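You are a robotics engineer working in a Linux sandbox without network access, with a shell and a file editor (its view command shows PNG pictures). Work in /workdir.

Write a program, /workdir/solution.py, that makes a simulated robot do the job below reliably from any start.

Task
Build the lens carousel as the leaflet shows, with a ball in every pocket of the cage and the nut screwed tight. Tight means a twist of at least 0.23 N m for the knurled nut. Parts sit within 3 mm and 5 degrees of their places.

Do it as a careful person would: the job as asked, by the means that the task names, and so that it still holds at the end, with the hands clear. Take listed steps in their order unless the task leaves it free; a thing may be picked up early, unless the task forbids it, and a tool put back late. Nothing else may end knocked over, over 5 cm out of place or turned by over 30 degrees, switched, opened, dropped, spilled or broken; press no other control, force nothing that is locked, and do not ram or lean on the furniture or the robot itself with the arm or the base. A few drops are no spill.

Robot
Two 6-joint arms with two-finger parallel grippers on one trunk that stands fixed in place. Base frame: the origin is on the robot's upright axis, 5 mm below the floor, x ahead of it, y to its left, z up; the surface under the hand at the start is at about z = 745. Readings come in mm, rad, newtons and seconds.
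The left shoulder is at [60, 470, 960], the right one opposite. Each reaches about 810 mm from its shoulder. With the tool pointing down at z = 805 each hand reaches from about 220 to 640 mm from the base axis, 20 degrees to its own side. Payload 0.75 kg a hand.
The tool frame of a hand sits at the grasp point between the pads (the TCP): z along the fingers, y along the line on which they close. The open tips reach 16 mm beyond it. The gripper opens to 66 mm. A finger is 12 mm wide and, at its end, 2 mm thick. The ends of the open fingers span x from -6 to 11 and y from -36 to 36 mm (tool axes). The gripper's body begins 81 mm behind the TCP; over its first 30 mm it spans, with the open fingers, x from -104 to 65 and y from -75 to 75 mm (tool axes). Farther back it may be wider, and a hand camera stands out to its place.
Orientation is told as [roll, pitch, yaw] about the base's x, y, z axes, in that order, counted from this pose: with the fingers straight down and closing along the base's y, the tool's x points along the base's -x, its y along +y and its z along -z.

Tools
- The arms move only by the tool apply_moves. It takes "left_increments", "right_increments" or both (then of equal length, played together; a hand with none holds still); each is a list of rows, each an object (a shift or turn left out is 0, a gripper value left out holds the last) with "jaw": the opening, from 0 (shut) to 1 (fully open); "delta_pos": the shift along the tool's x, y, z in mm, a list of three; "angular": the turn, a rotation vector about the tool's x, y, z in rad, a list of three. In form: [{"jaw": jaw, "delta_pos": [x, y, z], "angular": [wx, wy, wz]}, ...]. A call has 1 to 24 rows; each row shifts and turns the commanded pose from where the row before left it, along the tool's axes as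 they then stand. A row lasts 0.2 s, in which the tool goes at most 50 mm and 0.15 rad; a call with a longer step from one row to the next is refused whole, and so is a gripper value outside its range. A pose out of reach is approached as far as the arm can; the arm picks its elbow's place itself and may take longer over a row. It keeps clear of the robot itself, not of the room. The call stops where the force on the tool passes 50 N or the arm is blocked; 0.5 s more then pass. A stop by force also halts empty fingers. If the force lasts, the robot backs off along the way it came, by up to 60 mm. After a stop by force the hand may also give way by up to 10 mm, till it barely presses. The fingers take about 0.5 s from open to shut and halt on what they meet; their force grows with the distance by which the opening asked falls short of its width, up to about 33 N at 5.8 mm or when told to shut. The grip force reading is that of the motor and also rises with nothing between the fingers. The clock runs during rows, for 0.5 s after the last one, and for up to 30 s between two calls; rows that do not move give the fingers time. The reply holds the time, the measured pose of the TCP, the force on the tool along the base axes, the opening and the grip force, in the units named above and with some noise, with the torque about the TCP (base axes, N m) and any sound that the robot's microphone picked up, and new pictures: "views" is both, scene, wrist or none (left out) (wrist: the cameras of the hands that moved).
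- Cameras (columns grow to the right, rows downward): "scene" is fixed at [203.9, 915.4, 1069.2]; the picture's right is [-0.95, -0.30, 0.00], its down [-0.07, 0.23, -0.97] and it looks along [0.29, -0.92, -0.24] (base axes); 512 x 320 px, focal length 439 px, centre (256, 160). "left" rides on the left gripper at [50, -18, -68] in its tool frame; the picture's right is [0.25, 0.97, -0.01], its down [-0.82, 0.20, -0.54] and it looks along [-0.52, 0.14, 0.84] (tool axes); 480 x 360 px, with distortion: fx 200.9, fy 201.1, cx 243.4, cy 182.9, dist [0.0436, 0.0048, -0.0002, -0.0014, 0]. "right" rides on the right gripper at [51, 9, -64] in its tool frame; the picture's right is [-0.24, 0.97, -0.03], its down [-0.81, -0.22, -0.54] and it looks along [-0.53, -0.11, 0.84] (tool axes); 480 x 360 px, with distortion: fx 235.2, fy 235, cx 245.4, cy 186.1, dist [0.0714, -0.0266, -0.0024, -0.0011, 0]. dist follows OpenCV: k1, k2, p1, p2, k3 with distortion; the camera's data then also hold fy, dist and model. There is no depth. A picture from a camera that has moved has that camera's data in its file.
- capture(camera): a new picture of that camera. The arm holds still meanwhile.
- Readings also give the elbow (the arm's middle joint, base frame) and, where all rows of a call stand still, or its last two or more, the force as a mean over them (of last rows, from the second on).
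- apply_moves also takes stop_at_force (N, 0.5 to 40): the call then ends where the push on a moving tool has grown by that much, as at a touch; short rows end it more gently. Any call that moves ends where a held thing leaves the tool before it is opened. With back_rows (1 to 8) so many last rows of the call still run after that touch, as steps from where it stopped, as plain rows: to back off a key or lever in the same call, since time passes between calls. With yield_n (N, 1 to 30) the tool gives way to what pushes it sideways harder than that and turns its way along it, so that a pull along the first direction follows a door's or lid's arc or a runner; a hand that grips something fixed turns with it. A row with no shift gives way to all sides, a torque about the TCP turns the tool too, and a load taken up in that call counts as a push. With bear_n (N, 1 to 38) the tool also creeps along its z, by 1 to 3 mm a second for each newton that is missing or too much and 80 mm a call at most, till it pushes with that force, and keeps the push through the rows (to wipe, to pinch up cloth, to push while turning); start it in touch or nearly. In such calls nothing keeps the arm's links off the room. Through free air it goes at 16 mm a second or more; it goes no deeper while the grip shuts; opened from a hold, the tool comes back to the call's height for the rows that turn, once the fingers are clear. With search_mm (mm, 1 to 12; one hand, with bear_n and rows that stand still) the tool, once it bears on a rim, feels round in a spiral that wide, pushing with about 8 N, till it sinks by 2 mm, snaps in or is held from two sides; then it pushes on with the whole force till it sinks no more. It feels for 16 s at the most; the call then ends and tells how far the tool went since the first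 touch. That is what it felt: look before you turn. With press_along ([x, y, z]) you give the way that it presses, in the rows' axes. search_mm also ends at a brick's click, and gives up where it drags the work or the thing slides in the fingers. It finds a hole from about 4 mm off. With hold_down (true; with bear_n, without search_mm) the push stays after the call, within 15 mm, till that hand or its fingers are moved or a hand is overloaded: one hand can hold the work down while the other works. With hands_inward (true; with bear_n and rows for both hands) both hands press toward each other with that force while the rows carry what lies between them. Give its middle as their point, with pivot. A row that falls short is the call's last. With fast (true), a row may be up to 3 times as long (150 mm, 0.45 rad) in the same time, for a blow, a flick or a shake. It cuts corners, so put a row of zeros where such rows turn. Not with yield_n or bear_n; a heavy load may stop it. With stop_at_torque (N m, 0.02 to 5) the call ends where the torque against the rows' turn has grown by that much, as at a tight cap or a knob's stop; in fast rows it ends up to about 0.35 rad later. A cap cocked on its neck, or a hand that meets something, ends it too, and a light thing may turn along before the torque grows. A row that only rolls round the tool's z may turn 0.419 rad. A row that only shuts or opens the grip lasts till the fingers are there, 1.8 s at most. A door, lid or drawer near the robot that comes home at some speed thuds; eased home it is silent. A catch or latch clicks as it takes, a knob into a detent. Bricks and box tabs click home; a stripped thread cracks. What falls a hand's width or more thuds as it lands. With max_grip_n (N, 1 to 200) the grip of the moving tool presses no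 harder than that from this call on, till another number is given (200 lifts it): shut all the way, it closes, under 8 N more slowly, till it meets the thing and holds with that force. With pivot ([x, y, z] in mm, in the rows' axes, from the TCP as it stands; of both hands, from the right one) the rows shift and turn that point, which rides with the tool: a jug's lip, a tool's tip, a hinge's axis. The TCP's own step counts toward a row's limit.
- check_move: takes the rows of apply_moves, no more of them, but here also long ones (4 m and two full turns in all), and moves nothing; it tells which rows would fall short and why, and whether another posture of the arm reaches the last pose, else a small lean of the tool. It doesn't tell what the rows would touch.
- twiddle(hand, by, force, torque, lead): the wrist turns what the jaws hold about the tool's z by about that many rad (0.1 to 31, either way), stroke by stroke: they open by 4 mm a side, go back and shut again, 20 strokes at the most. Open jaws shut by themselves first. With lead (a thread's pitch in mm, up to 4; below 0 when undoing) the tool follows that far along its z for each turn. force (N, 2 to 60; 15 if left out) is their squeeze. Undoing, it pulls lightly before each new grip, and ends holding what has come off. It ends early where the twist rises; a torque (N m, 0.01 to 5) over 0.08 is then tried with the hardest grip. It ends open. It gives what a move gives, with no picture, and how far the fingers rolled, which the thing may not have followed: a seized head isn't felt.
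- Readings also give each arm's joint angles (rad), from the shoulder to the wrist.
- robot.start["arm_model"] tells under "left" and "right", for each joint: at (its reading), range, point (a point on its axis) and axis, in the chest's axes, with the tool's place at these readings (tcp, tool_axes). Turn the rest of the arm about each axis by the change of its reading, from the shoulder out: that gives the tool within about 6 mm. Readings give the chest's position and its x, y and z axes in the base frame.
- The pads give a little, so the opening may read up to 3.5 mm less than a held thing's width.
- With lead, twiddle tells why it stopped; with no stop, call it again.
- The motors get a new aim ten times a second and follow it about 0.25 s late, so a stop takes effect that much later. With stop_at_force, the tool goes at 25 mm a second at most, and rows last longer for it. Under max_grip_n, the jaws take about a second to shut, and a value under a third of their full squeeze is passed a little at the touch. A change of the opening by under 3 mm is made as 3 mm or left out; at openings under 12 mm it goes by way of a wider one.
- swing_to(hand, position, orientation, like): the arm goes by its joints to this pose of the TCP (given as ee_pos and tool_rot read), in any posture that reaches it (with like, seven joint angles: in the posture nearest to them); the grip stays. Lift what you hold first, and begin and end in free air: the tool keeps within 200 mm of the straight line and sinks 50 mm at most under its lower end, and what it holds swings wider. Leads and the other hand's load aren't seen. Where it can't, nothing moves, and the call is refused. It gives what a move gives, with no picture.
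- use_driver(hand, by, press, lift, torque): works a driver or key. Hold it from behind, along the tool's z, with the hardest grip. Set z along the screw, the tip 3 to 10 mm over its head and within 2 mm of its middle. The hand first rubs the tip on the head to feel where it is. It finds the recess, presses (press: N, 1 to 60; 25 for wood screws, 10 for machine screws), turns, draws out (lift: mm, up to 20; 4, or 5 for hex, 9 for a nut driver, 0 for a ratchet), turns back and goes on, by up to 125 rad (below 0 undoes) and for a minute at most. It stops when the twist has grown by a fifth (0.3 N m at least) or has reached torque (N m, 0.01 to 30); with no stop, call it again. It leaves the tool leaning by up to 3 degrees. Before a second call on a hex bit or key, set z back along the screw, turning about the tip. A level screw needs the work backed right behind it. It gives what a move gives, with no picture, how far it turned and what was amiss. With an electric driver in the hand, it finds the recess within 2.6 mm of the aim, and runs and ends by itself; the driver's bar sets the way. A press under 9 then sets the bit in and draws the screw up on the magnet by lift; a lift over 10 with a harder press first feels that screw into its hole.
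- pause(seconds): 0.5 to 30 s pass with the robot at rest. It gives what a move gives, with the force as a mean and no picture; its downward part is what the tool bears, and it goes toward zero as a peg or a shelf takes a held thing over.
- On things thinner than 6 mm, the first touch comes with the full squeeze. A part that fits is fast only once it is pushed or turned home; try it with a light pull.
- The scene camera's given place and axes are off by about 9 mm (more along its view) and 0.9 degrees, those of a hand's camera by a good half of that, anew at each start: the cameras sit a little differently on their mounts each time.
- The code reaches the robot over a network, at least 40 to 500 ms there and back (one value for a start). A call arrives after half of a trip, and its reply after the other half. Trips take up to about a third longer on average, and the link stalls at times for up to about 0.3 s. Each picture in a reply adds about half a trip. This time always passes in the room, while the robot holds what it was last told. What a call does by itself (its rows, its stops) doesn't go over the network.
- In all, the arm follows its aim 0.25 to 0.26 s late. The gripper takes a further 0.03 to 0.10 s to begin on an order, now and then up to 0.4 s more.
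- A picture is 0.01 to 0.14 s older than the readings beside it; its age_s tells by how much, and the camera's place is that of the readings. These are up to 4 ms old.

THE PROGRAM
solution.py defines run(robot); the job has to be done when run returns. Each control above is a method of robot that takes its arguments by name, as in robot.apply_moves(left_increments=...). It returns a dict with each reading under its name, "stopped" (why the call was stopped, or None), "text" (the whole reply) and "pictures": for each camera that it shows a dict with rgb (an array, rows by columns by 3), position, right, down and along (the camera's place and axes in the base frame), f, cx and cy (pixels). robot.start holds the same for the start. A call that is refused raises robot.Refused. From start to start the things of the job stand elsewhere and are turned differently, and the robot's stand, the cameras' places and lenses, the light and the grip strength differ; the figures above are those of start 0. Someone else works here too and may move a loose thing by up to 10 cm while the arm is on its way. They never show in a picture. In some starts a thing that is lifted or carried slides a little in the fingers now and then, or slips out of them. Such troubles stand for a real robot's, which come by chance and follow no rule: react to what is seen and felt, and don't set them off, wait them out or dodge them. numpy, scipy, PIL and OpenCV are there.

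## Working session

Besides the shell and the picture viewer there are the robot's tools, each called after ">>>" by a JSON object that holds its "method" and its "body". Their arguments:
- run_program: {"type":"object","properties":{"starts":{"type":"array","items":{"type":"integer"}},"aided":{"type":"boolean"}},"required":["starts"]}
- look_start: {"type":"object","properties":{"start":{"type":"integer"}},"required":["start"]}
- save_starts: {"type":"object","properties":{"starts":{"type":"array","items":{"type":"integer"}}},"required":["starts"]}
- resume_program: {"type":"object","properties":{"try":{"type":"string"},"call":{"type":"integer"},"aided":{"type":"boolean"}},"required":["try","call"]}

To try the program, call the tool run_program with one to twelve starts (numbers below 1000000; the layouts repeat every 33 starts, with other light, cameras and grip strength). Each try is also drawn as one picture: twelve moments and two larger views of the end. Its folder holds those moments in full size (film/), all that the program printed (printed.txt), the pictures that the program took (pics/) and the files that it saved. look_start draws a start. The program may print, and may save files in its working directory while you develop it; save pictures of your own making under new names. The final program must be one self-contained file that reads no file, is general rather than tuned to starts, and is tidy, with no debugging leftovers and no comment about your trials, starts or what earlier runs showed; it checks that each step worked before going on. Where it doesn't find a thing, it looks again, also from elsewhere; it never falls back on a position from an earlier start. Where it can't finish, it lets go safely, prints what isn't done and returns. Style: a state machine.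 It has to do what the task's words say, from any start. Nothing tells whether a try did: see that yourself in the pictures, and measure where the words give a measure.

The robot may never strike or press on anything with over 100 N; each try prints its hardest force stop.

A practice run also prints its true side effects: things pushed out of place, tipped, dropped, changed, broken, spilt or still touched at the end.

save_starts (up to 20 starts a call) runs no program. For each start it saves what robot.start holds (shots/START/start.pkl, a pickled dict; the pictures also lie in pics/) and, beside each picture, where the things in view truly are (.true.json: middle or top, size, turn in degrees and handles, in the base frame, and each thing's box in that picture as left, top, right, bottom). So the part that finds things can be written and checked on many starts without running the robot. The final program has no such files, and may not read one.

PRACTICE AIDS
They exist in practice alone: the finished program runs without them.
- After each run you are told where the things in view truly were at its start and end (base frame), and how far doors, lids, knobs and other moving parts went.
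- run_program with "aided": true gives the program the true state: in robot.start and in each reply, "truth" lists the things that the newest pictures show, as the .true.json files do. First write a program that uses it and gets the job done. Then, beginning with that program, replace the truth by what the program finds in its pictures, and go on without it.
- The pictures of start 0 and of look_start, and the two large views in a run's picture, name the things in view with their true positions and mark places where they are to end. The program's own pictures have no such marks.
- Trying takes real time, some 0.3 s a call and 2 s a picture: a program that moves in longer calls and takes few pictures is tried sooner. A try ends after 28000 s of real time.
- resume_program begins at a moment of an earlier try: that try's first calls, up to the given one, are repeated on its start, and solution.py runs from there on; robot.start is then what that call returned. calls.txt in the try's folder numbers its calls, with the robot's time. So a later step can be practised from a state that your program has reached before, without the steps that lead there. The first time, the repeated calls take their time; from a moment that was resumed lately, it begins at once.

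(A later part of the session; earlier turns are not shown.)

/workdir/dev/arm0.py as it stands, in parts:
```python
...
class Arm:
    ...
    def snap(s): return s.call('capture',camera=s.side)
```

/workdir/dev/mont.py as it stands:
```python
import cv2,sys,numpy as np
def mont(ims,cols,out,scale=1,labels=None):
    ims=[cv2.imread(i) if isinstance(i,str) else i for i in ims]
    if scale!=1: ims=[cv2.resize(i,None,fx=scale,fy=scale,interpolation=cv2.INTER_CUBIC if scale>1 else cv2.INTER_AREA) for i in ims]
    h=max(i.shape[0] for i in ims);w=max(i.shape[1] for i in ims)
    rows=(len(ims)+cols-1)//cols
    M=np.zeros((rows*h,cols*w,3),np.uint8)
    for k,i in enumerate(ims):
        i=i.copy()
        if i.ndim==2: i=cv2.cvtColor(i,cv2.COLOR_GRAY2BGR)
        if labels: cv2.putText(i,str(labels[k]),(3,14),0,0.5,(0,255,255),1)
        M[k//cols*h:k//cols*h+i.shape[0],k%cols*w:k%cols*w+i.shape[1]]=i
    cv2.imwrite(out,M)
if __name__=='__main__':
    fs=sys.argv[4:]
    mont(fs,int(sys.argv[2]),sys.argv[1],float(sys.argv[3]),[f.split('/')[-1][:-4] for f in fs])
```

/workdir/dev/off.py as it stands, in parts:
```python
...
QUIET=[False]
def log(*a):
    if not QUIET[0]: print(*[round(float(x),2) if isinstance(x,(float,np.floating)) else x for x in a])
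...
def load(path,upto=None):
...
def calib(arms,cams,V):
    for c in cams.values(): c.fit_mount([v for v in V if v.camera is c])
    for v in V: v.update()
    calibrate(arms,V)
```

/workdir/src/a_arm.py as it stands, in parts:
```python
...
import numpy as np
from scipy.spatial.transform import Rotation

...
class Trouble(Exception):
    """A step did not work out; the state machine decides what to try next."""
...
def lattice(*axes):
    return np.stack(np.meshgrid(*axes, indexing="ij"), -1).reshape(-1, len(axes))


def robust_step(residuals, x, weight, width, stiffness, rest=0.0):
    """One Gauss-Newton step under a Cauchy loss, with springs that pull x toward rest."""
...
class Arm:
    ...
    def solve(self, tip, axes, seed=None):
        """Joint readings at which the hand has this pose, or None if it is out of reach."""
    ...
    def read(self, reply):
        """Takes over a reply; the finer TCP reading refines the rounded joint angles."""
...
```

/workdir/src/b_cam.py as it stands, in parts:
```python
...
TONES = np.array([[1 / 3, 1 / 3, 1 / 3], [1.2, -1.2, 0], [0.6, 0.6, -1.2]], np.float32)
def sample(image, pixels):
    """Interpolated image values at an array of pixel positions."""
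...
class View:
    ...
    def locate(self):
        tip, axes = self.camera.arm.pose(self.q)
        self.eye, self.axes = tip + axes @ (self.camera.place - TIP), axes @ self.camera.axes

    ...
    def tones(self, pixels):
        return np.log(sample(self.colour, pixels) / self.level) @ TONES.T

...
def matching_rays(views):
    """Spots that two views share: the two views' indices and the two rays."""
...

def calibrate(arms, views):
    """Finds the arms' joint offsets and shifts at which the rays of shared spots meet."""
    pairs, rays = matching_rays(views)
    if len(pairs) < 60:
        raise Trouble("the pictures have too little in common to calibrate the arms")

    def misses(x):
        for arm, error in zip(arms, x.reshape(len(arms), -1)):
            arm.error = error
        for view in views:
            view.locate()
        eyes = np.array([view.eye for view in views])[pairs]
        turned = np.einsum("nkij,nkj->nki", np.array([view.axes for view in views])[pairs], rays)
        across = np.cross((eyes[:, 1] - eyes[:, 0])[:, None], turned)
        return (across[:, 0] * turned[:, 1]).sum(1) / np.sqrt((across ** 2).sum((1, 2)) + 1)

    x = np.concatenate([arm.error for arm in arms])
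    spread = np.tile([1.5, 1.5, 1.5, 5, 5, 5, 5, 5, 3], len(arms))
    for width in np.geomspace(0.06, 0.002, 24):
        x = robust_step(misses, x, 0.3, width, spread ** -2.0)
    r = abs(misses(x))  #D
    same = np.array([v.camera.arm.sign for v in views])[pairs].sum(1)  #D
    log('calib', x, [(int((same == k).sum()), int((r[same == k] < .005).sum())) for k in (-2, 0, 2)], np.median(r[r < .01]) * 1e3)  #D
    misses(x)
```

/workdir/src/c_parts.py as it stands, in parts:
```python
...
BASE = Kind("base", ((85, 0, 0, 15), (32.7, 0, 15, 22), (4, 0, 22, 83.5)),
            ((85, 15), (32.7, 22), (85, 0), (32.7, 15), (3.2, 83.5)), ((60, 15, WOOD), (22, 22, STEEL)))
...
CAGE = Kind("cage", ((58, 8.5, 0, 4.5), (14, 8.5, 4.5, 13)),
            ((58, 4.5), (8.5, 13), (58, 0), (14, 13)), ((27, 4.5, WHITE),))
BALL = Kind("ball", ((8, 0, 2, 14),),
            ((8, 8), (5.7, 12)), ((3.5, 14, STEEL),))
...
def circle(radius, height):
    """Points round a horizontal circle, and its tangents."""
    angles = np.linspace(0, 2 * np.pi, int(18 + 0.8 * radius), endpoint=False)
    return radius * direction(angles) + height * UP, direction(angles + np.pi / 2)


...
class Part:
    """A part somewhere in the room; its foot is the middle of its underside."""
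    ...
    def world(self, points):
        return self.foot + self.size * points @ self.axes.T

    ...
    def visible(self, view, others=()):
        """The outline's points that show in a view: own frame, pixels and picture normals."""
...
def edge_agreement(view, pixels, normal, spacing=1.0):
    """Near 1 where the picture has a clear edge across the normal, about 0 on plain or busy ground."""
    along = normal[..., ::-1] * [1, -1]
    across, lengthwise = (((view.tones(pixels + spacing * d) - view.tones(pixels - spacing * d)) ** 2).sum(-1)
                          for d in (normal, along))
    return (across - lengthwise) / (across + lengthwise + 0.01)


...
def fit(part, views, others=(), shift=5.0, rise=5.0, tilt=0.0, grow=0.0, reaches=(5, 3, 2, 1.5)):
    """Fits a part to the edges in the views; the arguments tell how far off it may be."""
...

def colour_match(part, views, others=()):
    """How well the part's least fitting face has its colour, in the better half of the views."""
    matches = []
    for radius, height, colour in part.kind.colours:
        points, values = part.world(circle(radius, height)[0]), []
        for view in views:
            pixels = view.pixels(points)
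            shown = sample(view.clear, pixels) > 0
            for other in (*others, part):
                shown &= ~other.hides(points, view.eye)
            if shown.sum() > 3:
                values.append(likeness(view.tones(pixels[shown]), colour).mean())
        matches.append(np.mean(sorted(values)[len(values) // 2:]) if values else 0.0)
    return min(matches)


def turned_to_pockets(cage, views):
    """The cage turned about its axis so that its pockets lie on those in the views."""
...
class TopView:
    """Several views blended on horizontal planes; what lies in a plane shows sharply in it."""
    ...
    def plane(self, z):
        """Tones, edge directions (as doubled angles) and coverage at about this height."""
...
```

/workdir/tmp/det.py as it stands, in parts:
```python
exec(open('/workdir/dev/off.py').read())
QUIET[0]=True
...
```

```bash
cd /workdir && python - <<'E'
s=open('src/c_parts.py').read()
s=s.replace('''def colour_match(''','''def snap(part, views, shifts, others=()):
    """The part moved by that one of the shifts at which its outline agrees best with the views."""
    total = np.zeros(len(shifts))
    for view in views:
        points, _, normal = part.visible(view, others)
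        some = slice(None, None, len(points) // 120 + 1)
        pixels = view.pixels(part.world(points[some]) + shifts[:, None])
        total += (edge_agreement(view, pixels, normal[some], 1.5) * sample(view.clear, pixels)).sum(1)
    return replace(part, foot=part.foot + shifts[(total - 0.01 * np.linalg.norm(shifts, axis=1)).argmax()])


def shifts_within(sideways, upright, step):
    across, up = (step * np.arange(-round(span / step), round(span / step) + 1) for span in (sideways, upright / 1.5))
    return lattice(across, across, 1.5 * up)


def best_views(part, views, count=6):
    """The views that show the most of a part, from near and from above."""
    def merit(view):
        sight = view.eye - part.foot
        return len(part.visible(view)[0]) * sight[2] ** 2 / np.linalg.norm(sight) ** 3

    return sorted(views, key=merit)[-count:]


def colour_match(''')
s+='''

def confirm(guess, views, others=(), sideways=6.0, upright=6.0, grow=0.0):
    """Fits a part near a guess and scores it by its edges and its colour."""
    views = best_views(guess, views)
    wide = guess.kind.radius > 50
    if guess.kind is CAGE:
        guess = turned_to_pockets(guess, views)
    part = snap(guess, views, shifts_within(sideways, upright, 1.5), others)
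    part = fit(part, views, others, rise=upright / 2, tilt=0.1 * (wide and guess.kind is not BASE), grow=grow,
               reaches=(8, 5, 3, 2, 1.5) if wide else (3, 2, 1.5))
    part.score *= np.sqrt(colour_match(part, views, others))
    return part


def plausible(part):
    return part.score > (0.33 if part.kind is BALL else 0.5)
'''
open('src/c_parts.py','w').write(s)
s=open('src/b_cam.py').read()
i=s.index('def calibrate')
s=s[:i]+'''def calibrate(arms, views):
    """Finds the arms' joint offsets and shifts at which the rays of shared spots meet; returns those spots."""
    pairs, rays = matching_rays(views)
    if len(pairs) < 60:
        raise Trouble("the pictures have too little in common to calibrate the arms")

    def sight_lines(x):
        for arm, error in zip(arms, x.reshape(len(arms), -1)):
            arm.error = error
        for view in views:
            view.locate()
        axes = np.array([view.axes for view in views])[pairs]
        return np.array([view.eye for view in views])[pairs], np.einsum("nkij,nkj->nki", axes, rays)

    def misses(x):
        eyes, lines = sight_lines(x)
        across = np.cross((eyes[:, 1] - eyes[:, 0])[:, None], lines)
        return (across[:, 0] * lines[:, 1]).sum(1) / np.sqrt((across ** 2).sum((1, 2)) + 1)

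    x = np.concatenate([arm.error for arm in arms])
    spread = np.tile([1.5, 1.5, 1.5, 5, 5, 5, 5, 5, 3], len(arms))
    for width in np.geomspace(0.06, 0.002, 24):
        x = robust_step(misses, x, 0.3, width, spread ** -2.0)
    met = abs(misses(x)) < 0.003
    same = np.array([v.camera.arm.sign for v in views])[pairs].sum(1)  #D
    log('calib', x, [(int((same == k).sum()), int(met[same == k].sum())) for k in (-2, 0, 2)], np.median(abs(misses(x))[met]) * 1e3)  #D
    eyes, lines = sight_lines(x)
    met &= (lines[:, 0] * lines[:, 1]).sum(1) < 0.99
    off_line = np.eye(3) - lines[met, :, :, None] * lines[met, :, None, :]
    spots = np.linalg.solve(off_line.sum(1), (off_line @ eyes[met, :, :, None]).sum(1))[..., 0]
    company = cKDTree(spots).query_ball_point(spots, 6.0, return_length=True)
    return spots[company >= 4]
'''
open('src/b_cam.py','w').write(s)
s=open('src/a_arm.py').read()
s=s.replace("from scipy.spatial.transform","from scipy.spatial import cKDTree\nfrom scipy.spatial.transform")
open('src/a_arm.py','w').write(s)
s=open('dev/off.py').read().replace("    calibrate(arms,V)","    return calibrate(arms,V)");open('dev/off.py','w').write(s)
E
cat > tmp/fs.py <<'E'
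exec(open('/workdir/dev/off.py').read())
QUIET[0]=True;ims=[]
for s in range(33,45):
    arms,cams,V,T=load(f'015_start{s}');sp=calib(arms,cams,V);sc=T['base'][0][5]/170
    b=confirm(Part(BASE,T['base'][0][:3],sc),V,sideways=12)
    top=TopView(V,b.foot-340,b.foot+340,2.);tones,edges,seen=top.plane(b.foot[2]+2)
    ref=np.median(sample(tones,top.pixels(b.world(circle(100,0)[0]))),0);d=tones-ref
    free=((d[...,1]+.6*d[...,2]<.2)&(np.hypot(*edges)<.45)&(seen>0)).astype(np.uint8)
    c=top.pixels(b.foot).round().astype(int);cv2.circle(free,tuple(map(int,c)),int(98*sc/2),1,-1)
    D=cv2.distanceTransform(free,cv2.DIST_L2,5)*2
    im=np.clip(np.exp(tones@np.linalg.inv(TONES).T)*130-25,0,255).astype(np.uint8)[:,:,::-1].copy();im[free==0]//=2;im[D>85*sc+5]=(255,200,0)
    for p in sp[sp[:,2]>b.foot[2]+45]: cv2.circle(im,tuple(map(int,top.pixels(p))),1,(255,0,255),-1)
    ims.append(im)
mont(ims,4,'tmp/m.png')
E
python tmp/fs.py
```

```text
(no output)
```

View /workdir/tmp/m.png

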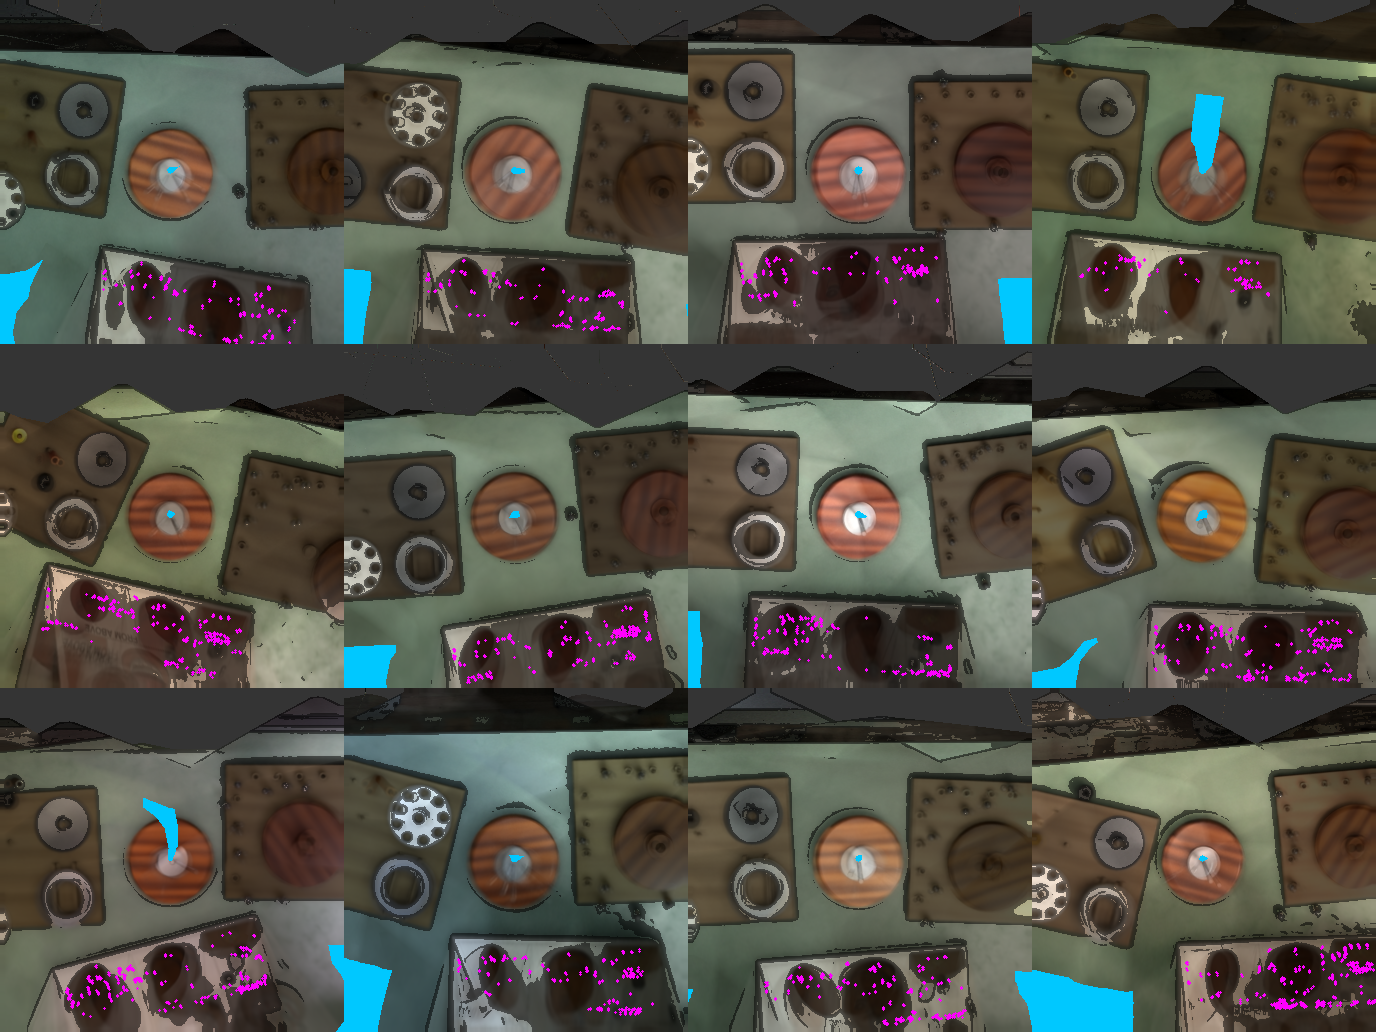

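```bash
cd /workdir && ls src dev tmp | head -80 && cat src/a_arm.py
```

```text
dev:
arm0.py
ba.py
base0.py
build.py
fing.py
head.py
kin.py
mont.py
off.py
tr.py
v0.py

src:
a_arm.py
b_cam.py
c_parts.py
x_survey.py

tmp:
1.txt
2.txt
a.png
b.png
ba1.pkl
ba1.png
ba3.pkl
ba3.png
ba4.pkl
ba4.png
c.py
col.py
det.py
fing.pkl
fs.py
m.png
o.py
prof.pkl
prof.py
t.py
"""Builds the lens carousel: race, bush, cage, nine balls, thrust disc, platter, washer and nut.

All lengths are in mm and all angles in rad. A hand's pose is that of the point between its
fingertips, corrected for the joint errors that the cameras reveal.
"""
from dataclasses import dataclass, field, replace

import cv2
import numpy as np
from scipy.spatial import cKDTree
from scipy.spatial.transform import Rotation

UP = np.array([0.0, 0.0, 1.0])
FINGERS_DOWN = np.diag([-1.0, 1.0, -1.0])
TIP = np.array([2.0, 0.0, 16.0])
FULL_OPENING = 66.0
WRIST_TO_TIP = 216.0
WRIST_REACH = 594.0
JOINTS = [0, 1, 3, 4, 5, 6]
JOINT_PLAY = np.array([0.002, 0.013, 0.007, 0.003, 0.005, 0.005])


class Trouble(Exception):
    """A step did not work out; the state machine decides what to try next."""


# ---------------------------------------------------------------- geometry

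def turn(vector):
    return cv2.Rodrigues(np.asarray(vector, float))[0]


def turn_vector(rotation):
    return Rotation.from_matrix(rotation).as_rotvec()


def attitude(heading, lean=0.0):
    """Fingers down, facing the heading, with the tips swung forward by the lean."""
    return turn([0, 0, heading]) @ turn([0, -lean, 0]) @ FINGERS_DOWN


def direction(angle):
    return np.stack([np.cos(angle), np.sin(angle), np.zeros_like(angle)], -1)


def bearing(vector):
    return np.arctan2(vector[1], vector[0])


def flat(vector):
    """Horizontal length."""
    return np.hypot(vector[..., 0], vector[..., 1])


def at_height(point, z):
    return np.array([point[0], point[1], z], float)


def wrap(angle, period=2 * np.pi):
    return (angle + period / 2) % period - period / 2


def lattice(*axes):
    return np.stack(np.meshgrid(*axes, indexing="ij"), -1).reshape(-1, len(axes))


def robust_step(residuals, x, weight, width, stiffness, rest=0.0):
    """One Gauss-Newton step under a Cauchy loss, with springs that pull x toward rest."""
    r = residuals(x)
    jacobian = np.array([(residuals(x + d) - r) / 0.01 for d in 0.01 * np.eye(len(x))]).T
    w = weight / (width ** 2 + r ** 2)
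    normal = jacobian.T @ (jacobian * w[:, None]) + np.diag(stiffness)
    return x - np.linalg.solve(normal, jacobian.T @ (w * r) + stiffness * (x - rest))


# ---------------------------------------------------------------- arms

class Arm:
    """One arm: its kinematics, its readings, and moves that make up for its soft joints."""

    def __init__(self, robot, side):
        self.robot, self.side = robot, side
        self.sign = 1 if side == "left" else -1
        model, chest = robot.start["arm_model"][side], np.array(robot.start["chest position"])
        self.home = np.array(model["at"])[JOINTS]
        self.limits = np.array(model["range"])[JOINTS]
        self.points = np.array(model["point"])[JOINTS] + chest
        self.axes = np.array(model["axis"])[JOINTS]
        self.axes /= np.linalg.norm(self.axes, axis=1, keepdims=True)
        self.home_tcp = np.array(model["tcp"]) + chest
        self.home_axes = turn(turn_vector(np.array(model["tool_axes"]).T))
        self.shoulder = self.points[1]
        self.error = np.zeros(9)  # joint offsets in hundredths of a rad, then the stand's shift
        self.trim = np.zeros(6)  # what the command must exceed the goal by: shift, then turn
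        self.flank = np.zeros(6)  # the side of its play that each joint was last driven to
        self.read(robot.start)
        self.command = self.chain(self.q)[:2]
        self.goal = self.pose()

    def chain(self, q):
        """TCP position, tool axes and Jacobian at the given joint angles."""
        rotation, shift, points, axes = np.eye(3), np.zeros(3), [], []
        for point, axis, angle in zip(self.points, self.axes, q - self.home):
            points.append(rotation @ point + shift)
            axes.append(rotation @ axis)
            step = turn(axis * angle)
            shift = shift + rotation @ (point - step @ point)
            rotation = rotation @ step
        tcp = rotation @ self.home_tcp + shift
        jacobian = np.vstack([np.cross(axes, tcp - np.array(points)).T, np.array(axes).T])
        return tcp, rotation @ self.home_axes, jacobian

    def pose(self, q=None):
        tcp, axes, _ = self.chain((self.q if q is None else q) + self.error[:6] / 100)
        return tcp + self.error[6:] + axes @ TIP, axes

    @property
    def tip(self):
        return self.pose()[0]

    def solve(self, tip, axes, seed=None):
        """Joint readings at which the hand has this pose, or None if it is out of reach."""
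        offsets = self.error[:6] / 100
        tcp = tip - self.error[6:] - axes @ TIP
        if seed is None:
            swing = bearing(tcp - self.shoulder)
            seed = np.array([swing, 0.5, 1.3, 0, 1.3, wrap(swing - bearing(-axes[:, 0]))])
        q = seed + offsets
        for _ in range(40):
            here, now, jacobian = self.chain(q)
            step = np.linalg.lstsq(jacobian, np.r_[tcp - here, turn_vector(axes @ now.T)], rcond=None)[0]
            size = abs(step).max()
            if size < 1e-5:
                q = q - offsets
                inside = (q > self.limits[:, 0] + 0.04) & (q < self.limits[:, 1] - 0.04)
                return q if inside.all() else None
            q = q + step * min(1.0, 0.3 / size)
            q[2] = max(q[2], 0.25)
        return None

    def reaches(self, tip, axes):
        """Whether the pose is well within reach and away from the wrist's singularity."""
        wrist = tip - self.error[6:] - WRIST_TO_TIP * axes[:, 2] - self.shoulder
        if np.linalg.norm(wrist) > WRIST_REACH or flat(wrist) < 110:
            return False
        q = self.solve(tip, axes)
        return q is not None and q[4] > 0.2 and abs(q[3]) < 1.5

    def read(self, reply):
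        """Takes over a reply; the finer TCP reading refines the rounded joint angles."""
        self.reply = reply
        q = np.array(self.reading("joint angles"))[JOINTS]
        tcp, axes, jacobian = self.chain(q)
        measured = Rotation.from_euler("xyz", self.reading("tool_rot")).as_matrix() @ FINGERS_DOWN
        weight = np.repeat([10.0, 2000.0], 3)
        jacobian = jacobian * weight[:, None]
        gap = weight * np.r_[self.reading("ee_pos") - tcp, turn_vector(measured @ axes.T)]
        self.q = q + np.linalg.solve(jacobian.T @ jacobian + 4e6 * np.eye(6), jacobian.T @ gap)
        self.opening = self.reading("grip_width")

    def reading(self, name):
        return self.reply[f"{self.side}_{name}"]

    def play(self, rows, **options):
        """Plays rows and returns why they ended early, or None."""
        for first in range(0, len(rows), 24):
            self.read(self.robot.apply_moves(**{f"{self.side}_increments": rows[first:first + 24]}, **options))
            short = [key for key in self.reply if key.startswith(f"{self.side} hand ")]
            reason = self.reply["stopped"] or (short[0] if short else None)
            if reason:
                log('   stop', self.side, reason)  #D
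                self.command = self.chain(self.q)[:2]
                return reason
        return None

    def rows_to(self, tcp, axes):
        """Rows that take the commanded pose to the given one."""
        origin, origin_axes = self.command
        swing = turn_vector(origin_axes.T @ axes)
        count = int(max(np.linalg.norm(tcp - origin) / 49, np.linalg.norm(swing) / 0.145)) + 1
        rows = []
        for t in np.arange(1, count + 1) / count:
            here, now = self.command
            self.command = origin + (tcp - origin) * t, origin_axes @ turn(swing * t)
            rows.append({"delta_pos": (now.T @ (self.command[0] - here)).tolist(),
                         "angular": turn_vector(now.T @ self.command[1]).tolist()})
        return rows

    def move(self, tip, axes=None, step=35.0, learn=0.7, **options):
        """Moves the wrist along a straight line and learns from where the hand came to rest."""
        tip = np.array(tip, float)
        axes = self.goal[1] if axes is None else axes
        start, start_axes = self.pose()
        swing = turn_vector(axes @ start_axes.T)
        first, last = start - WRIST_TO_TIP * start_axes[:, 2], tip - WRIST_TO_TIP * axes[:, 2]
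        count = int(max(np.linalg.norm(tip - start) / step, np.linalg.norm(swing) / 0.11)) + 1
        path = [self.q]
        for t in np.arange(1, count + 1) / count:
            now = turn(swing * t) @ start_axes
            path.append(self.solve(first + (last - first) * t + WRIST_TO_TIP * now[:, 2], now, path[-1]))
            if path[-1] is None:
                raise Trouble(f"the {self.side} hand cannot reach that far")
        rows = []
        for before, q in zip(path, path[1:]):
            self.flank = np.clip(self.flank + (q - before) / 0.001, -1, 1)
            tcp, now, _ = self.chain(q + self.flank * JOINT_PLAY)
            rows += self.rows_to(tcp + self.trim[:3], turn(self.trim[3:]) @ now)
        self.goal = tip, axes
        reason = self.play(rows, **options)
        if reason:
            raise Trouble(reason)
        here, now = self.pose()
        log('   mv', self.side[0], tip, 'e', here - tip, 'trim', self.trim[:3], 'F', self.reading('force'), self.opening)  #D
        self.trim += learn * np.r_[np.clip(tip - here, -8, 8), turn_vector(axes @ now.T)]

    def settle(self, tip, sideways=1.0, upright=1.2, tries=6):
        """Repeats a move until the fingertips rest within the tolerances."""
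        for _ in range(tries):
            miss = self.tip - tip
            if flat(miss) < sideways and abs(miss[2]) < upright:
                break
            self.move(tip, step=12, learn=0.35)
        return self.tip - tip

    def set_jaw(self, opening):
        self.play([{"jaw": float(np.clip(opening / FULL_OPENING, 0, 1))}])
```

```bash
cd /workdir && cat src/b_cam.py
```

```text
# ---------------------------------------------------------------- cameras

# Corners of a finger in the tool frame, with y counted outward from its pad.
FINGER = np.array([(7.63, 2.16, 16), (7.63, 0, 16), (-2.05, 0, 16), (14.9, 17.8, -20), (-15.1, 3.57, -20),
                   (-2, 2, 16), (15, 3.5, -20), (-15, 18, -20), (-29, 7, -58), (24, 32, -45), (24, 6, -45)])
# Stretches of its silhouette: two corners, and the shares of the way between them that are used.
FINGER_EDGES = [(3, 0, np.linspace(0, 0.92, 20)), (1, 2, np.linspace(0.2, 0.8, 8)),
                (2, 4, np.linspace(0.05, 1, 20))]
# Log red, green and blue to brightness, redness and yellowness.
TONES = np.array([[1 / 3, 1 / 3, 1 / 3], [1.2, -1.2, 0], [0.6, 0.6, -1.2]], np.float32)


def sample(image, pixels):
    """Interpolated image values at an array of pixel positions."""
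    count = pixels.size // 2
    grid = np.zeros((count // 512 + 1, 512, 2), np.float32)
    grid.reshape(-1, 2)[:count] = pixels.reshape(-1, 2)
    values = cv2.remap(image, grid, None, cv2.INTER_LINEAR, borderMode=cv2.BORDER_REPLICATE)
    return values.reshape((-1,) + image.shape[2:])[:count].reshape(pixels.shape[:-1] + image.shape[2:])


def normals(pixels, ahead):
    """Unit normals of a picture curve, from its points and points a little farther along."""
    along = ahead - pixels
    along /= np.linalg.norm(along, axis=-1, keepdims=True) + 1e-9
    return np.stack([-along[..., 1], along[..., 0]], -1)


class Camera:
    """A hand's camera: its lens and where it sits in the tool frame."""

    def __init__(self, arm):
        self.arm = arm
        picture = arm.robot.start["pictures"][arm.side]
        self.focus = np.array([picture["f"], picture.get("fy", picture["f"])])
        self.centre = np.array([picture["cx"], picture["cy"]])
        self.distortion = np.array(picture.get("dist", np.zeros(5)), float)
        self.size = picture["rgb"].shape[:2]
        tool = Rotation.from_euler("xyz", arm.reading("tool_rot")).as_matrix() @ FINGERS_DOWN
        self.place = tool.T @ (np.array(picture["position"]) - arm.reading("ee_pos"))
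        self.axes = tool.T @ turn(turn_vector(np.array([picture[k] for k in ("right", "down", "along")]).T))

    def pixels(self, points):
        """Where points given in the camera's own frame appear."""
        depth = np.maximum(points[..., 2], 1.0)
        x, y = points[..., 0] / depth, points[..., 1] / depth
        r = np.minimum(x * x + y * y, 2.6)
        k1, k2, p1, p2, k3 = self.distortion
        gain = 1 + r * (k1 + r * (k2 + r * k3))
        bent = [x * gain + 2 * p1 * x * y + p2 * (r + 2 * x * x), y * gain + p1 * (r + 2 * y * y) + 2 * p2 * x * y]
        return np.stack(bent, -1) * self.focus + self.centre

    def rays(self, pixels):
        lens = np.array([[self.focus[0], 0, self.centre[0]], [0, self.focus[1], self.centre[1]], [0, 0, 1]])
        straight = cv2.undistortPoints(np.array(pixels, float).reshape(-1, 1, 2), lens, self.distortion)
        rays = np.c_[straight[:, 0], np.ones(len(straight))]
        return rays / np.linalg.norm(rays, axis=1, keepdims=True)

    def clear_pixels(self, opening):
        """1 where the picture shows the room, 0 on the fingers and at the border."""
        mask = np.ones(self.size, np.uint8)
        for side in (-1, 1):
            corners = (FINGER + [0, opening / 2, 0]) * [1, side, 1]
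            pixels = self.pixels((corners - self.place) @ self.axes)
            cv2.fillConvexPoly(mask, cv2.convexHull(pixels.astype(np.int32)), 0)
        return cv2.erode(mask, np.ones((9, 9)), borderType=cv2.BORDER_CONSTANT, borderValue=0)

    def fit_mount(self, views):
        """Corrects the camera's place from the outline of the open fingers."""
        grey = np.mean([view.colour.mean(2) for view in views], 0)
        opening = np.mean([view.opening for view in views])
        points, ahead = [], []
        for side in (-1, 1):
            corners = (FINGER + [0, opening / 2, 0]) * [1, side, 1]
            for a, b, shares in FINGER_EDGES:
                points.append(corners[a] + np.outer(shares, corners[b] - corners[a]))
                ahead.append(points[-1] + 0.01 * side * (corners[b] - corners[a]))
        points, ahead = np.vstack(points), np.vstack(ahead)

        def seen(x, what=points):
            return self.pixels((what - self.place - x[:3]) @ turn(x[3:] / 100) @ self.axes)

        tips = points[:, 2] > 4
        normal = normals(seen(np.zeros(6)), seen(np.zeros(6), ahead))
        shifts = lattice(*[np.arange(-20.0, 20.1)] * 3)
        pixels = self.pixels((points[tips] - self.place - shifts[:, None]) @ self.axes)
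        rise = np.log(sample(grey, pixels + 2 * normal[tips]) / sample(grey, pixels - 2 * normal[tips]))
        x = np.r_[shifts[np.clip(rise, -0.3, 0.4).sum(1).argmax()], 0, 0, 0]
        for reach in (8, 5, 3, 2, 1.5, 1.5):
            pixels, offsets = seen(x), np.arange(-reach, reach + 0.01, 0.25)
            line = pixels[:, None] + normal[:, None] * offsets[:, None]
            rise = sample(grey, line + 0.7 * normal[:, None]) - sample(grey, line - 0.7 * normal[:, None])
            crest = np.clip(rise - 0.7 * rise.max(1, keepdims=True), 0, None) + 1e-9
            edges = pixels + normal * (crest @ offsets / crest.sum(1))[:, None]
            inside = ((pixels > 3) & (pixels < np.array(self.size[::-1]) - 4)).all(1)
            weight = np.clip(rise.max(1) / 15, 0, 1) ** 2 * inside
            for _ in range(3):
                x = robust_step(lambda y: ((seen(y) - edges) * normal).sum(1), x, weight, reach / 5,
                                np.repeat([0.05, 2.5], 3))
        log('mount', self.arm.side, x, np.median(abs(((seen(x) - edges) * normal).sum(1))), weight.mean())  #D
        self.place, self.axes = self.place + x[:3], turn(x[3:] / 100) @ self.axes

    def look(self):
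        """Lets the hand come to rest and takes a picture."""
        self.arm.play([{}], views="wrist")
        pictures = self.arm.reply.get("pictures") or {}
        if self.arm.side not in pictures:
            pictures = self.arm.robot.capture(camera=self.arm.side)["pictures"]
        return View(self, pictures[self.arm.side])


class View:
    """A hand camera's picture with the joint readings that it was taken at."""

    def __init__(self, camera, picture):
        self.camera, self.q, self.opening = camera, camera.arm.q, camera.arm.opening
        self.rgb = picture["rgb"]  #D
        self.colour = cv2.GaussianBlur(picture["rgb"].astype(np.float32), (0, 0), 0.7) + 25
        self.update()

    def locate(self):
        tip, axes = self.camera.arm.pose(self.q)
        self.eye, self.axes = tip + axes @ (self.camera.place - TIP), axes @ self.camera.axes

    def update(self):
        self.locate()
        self.clear = self.camera.clear_pixels(self.opening)
        self.level = np.median(self.colour[self.clear > 0].mean(1))

    def pixels(self, points):
        return self.camera.pixels((points - self.eye) @ self.axes)

    def tones(self, pixels):
        return np.log(sample(self.colour, pixels) / self.level) @ TONES.T

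    def features(self):
        """Rays (camera frame) and descriptors of the picture's distinct spots."""
        grey = np.clip((np.log(self.colour).mean(2) - 3.3) * 108, 0, 255).astype(np.uint8)
        spots, descriptors = cv2.SIFT_create(500, contrastThreshold=0.015).detectAndCompute(
            grey, cv2.erode(self.clear, np.ones((9, 9))))
        if len(spots) < 2:
            return np.zeros((0, 3)), np.zeros((0, 128))
        return self.camera.rays([s.pt for s in spots]), np.sqrt(descriptors / descriptors.sum(1, keepdims=True))


def matching_rays(views):
    """Spots that two views share: the two views' indices and the two rays."""
    features = [view.features() for view in views]
    pairs, rays = [], []
    for i, (rays_i, marks_i) in enumerate(features):
        for j, (rays_j, marks_j) in enumerate(features[:i]):
            if not len(rays_i) or not len(rays_j):
                continue
            distance = 1 - marks_i @ marks_j.T
            best, nearest = distance.argmin(1), np.sort(distance, 1)[:, :2]
            good = (nearest[:, 0] < 0.55 * nearest[:, 1]) & (distance.argmin(0)[best] == np.arange(len(best)))
            pairs += [(i, j)] * good.sum()
            rays += list(zip(rays_i[good], rays_j[best[good]]))
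    return np.array(pairs), np.array(rays)


def calibrate(arms, views):
    """Finds the arms' joint offsets and shifts at which the rays of shared spots meet; returns those spots."""
    pairs, rays = matching_rays(views)
    if len(pairs) < 60:
        raise Trouble("the pictures have too little in common to calibrate the arms")

    def sight_lines(x):
        for arm, error in zip(arms, x.reshape(len(arms), -1)):
            arm.error = error
        for view in views:
            view.locate()
        axes = np.array([view.axes for view in views])[pairs]
        return np.array([view.eye for view in views])[pairs], np.einsum("nkij,nkj->nki", axes, rays)

    def misses(x):
        eyes, lines = sight_lines(x)
        across = np.cross((eyes[:, 1] - eyes[:, 0])[:, None], lines)
        return (across[:, 0] * lines[:, 1]).sum(1) / np.sqrt((across ** 2).sum((1, 2)) + 1)

    x = np.concatenate([arm.error for arm in arms])
    spread = np.tile([1.5, 1.5, 1.5, 5, 5, 5, 5, 5, 3], len(arms))
    for width in np.geomspace(0.06, 0.002, 24):
        x = robust_step(misses, x, 0.3, width, spread ** -2.0)
    met = abs(misses(x)) < 0.003
    same = np.array([v.camera.arm.sign for v in views])[pairs].sum(1)  #D
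    log('calib', x, [(int((same == k).sum()), int(met[same == k].sum())) for k in (-2, 0, 2)], np.median(abs(misses(x))[met]) * 1e3)  #D
    eyes, lines = sight_lines(x)
    met &= (lines[:, 0] * lines[:, 1]).sum(1) < 0.99
    off_line = np.eye(3) - lines[met, :, :, None] * lines[met, :, None, :]
    spots = np.linalg.solve(off_line.sum(1), (off_line @ eyes[met, :, :, None]).sum(1))[..., 0]
    company = cKDTree(spots).query_ball_point(spots, 6.0, return_length=True)
    return spots[company >= 4]
```

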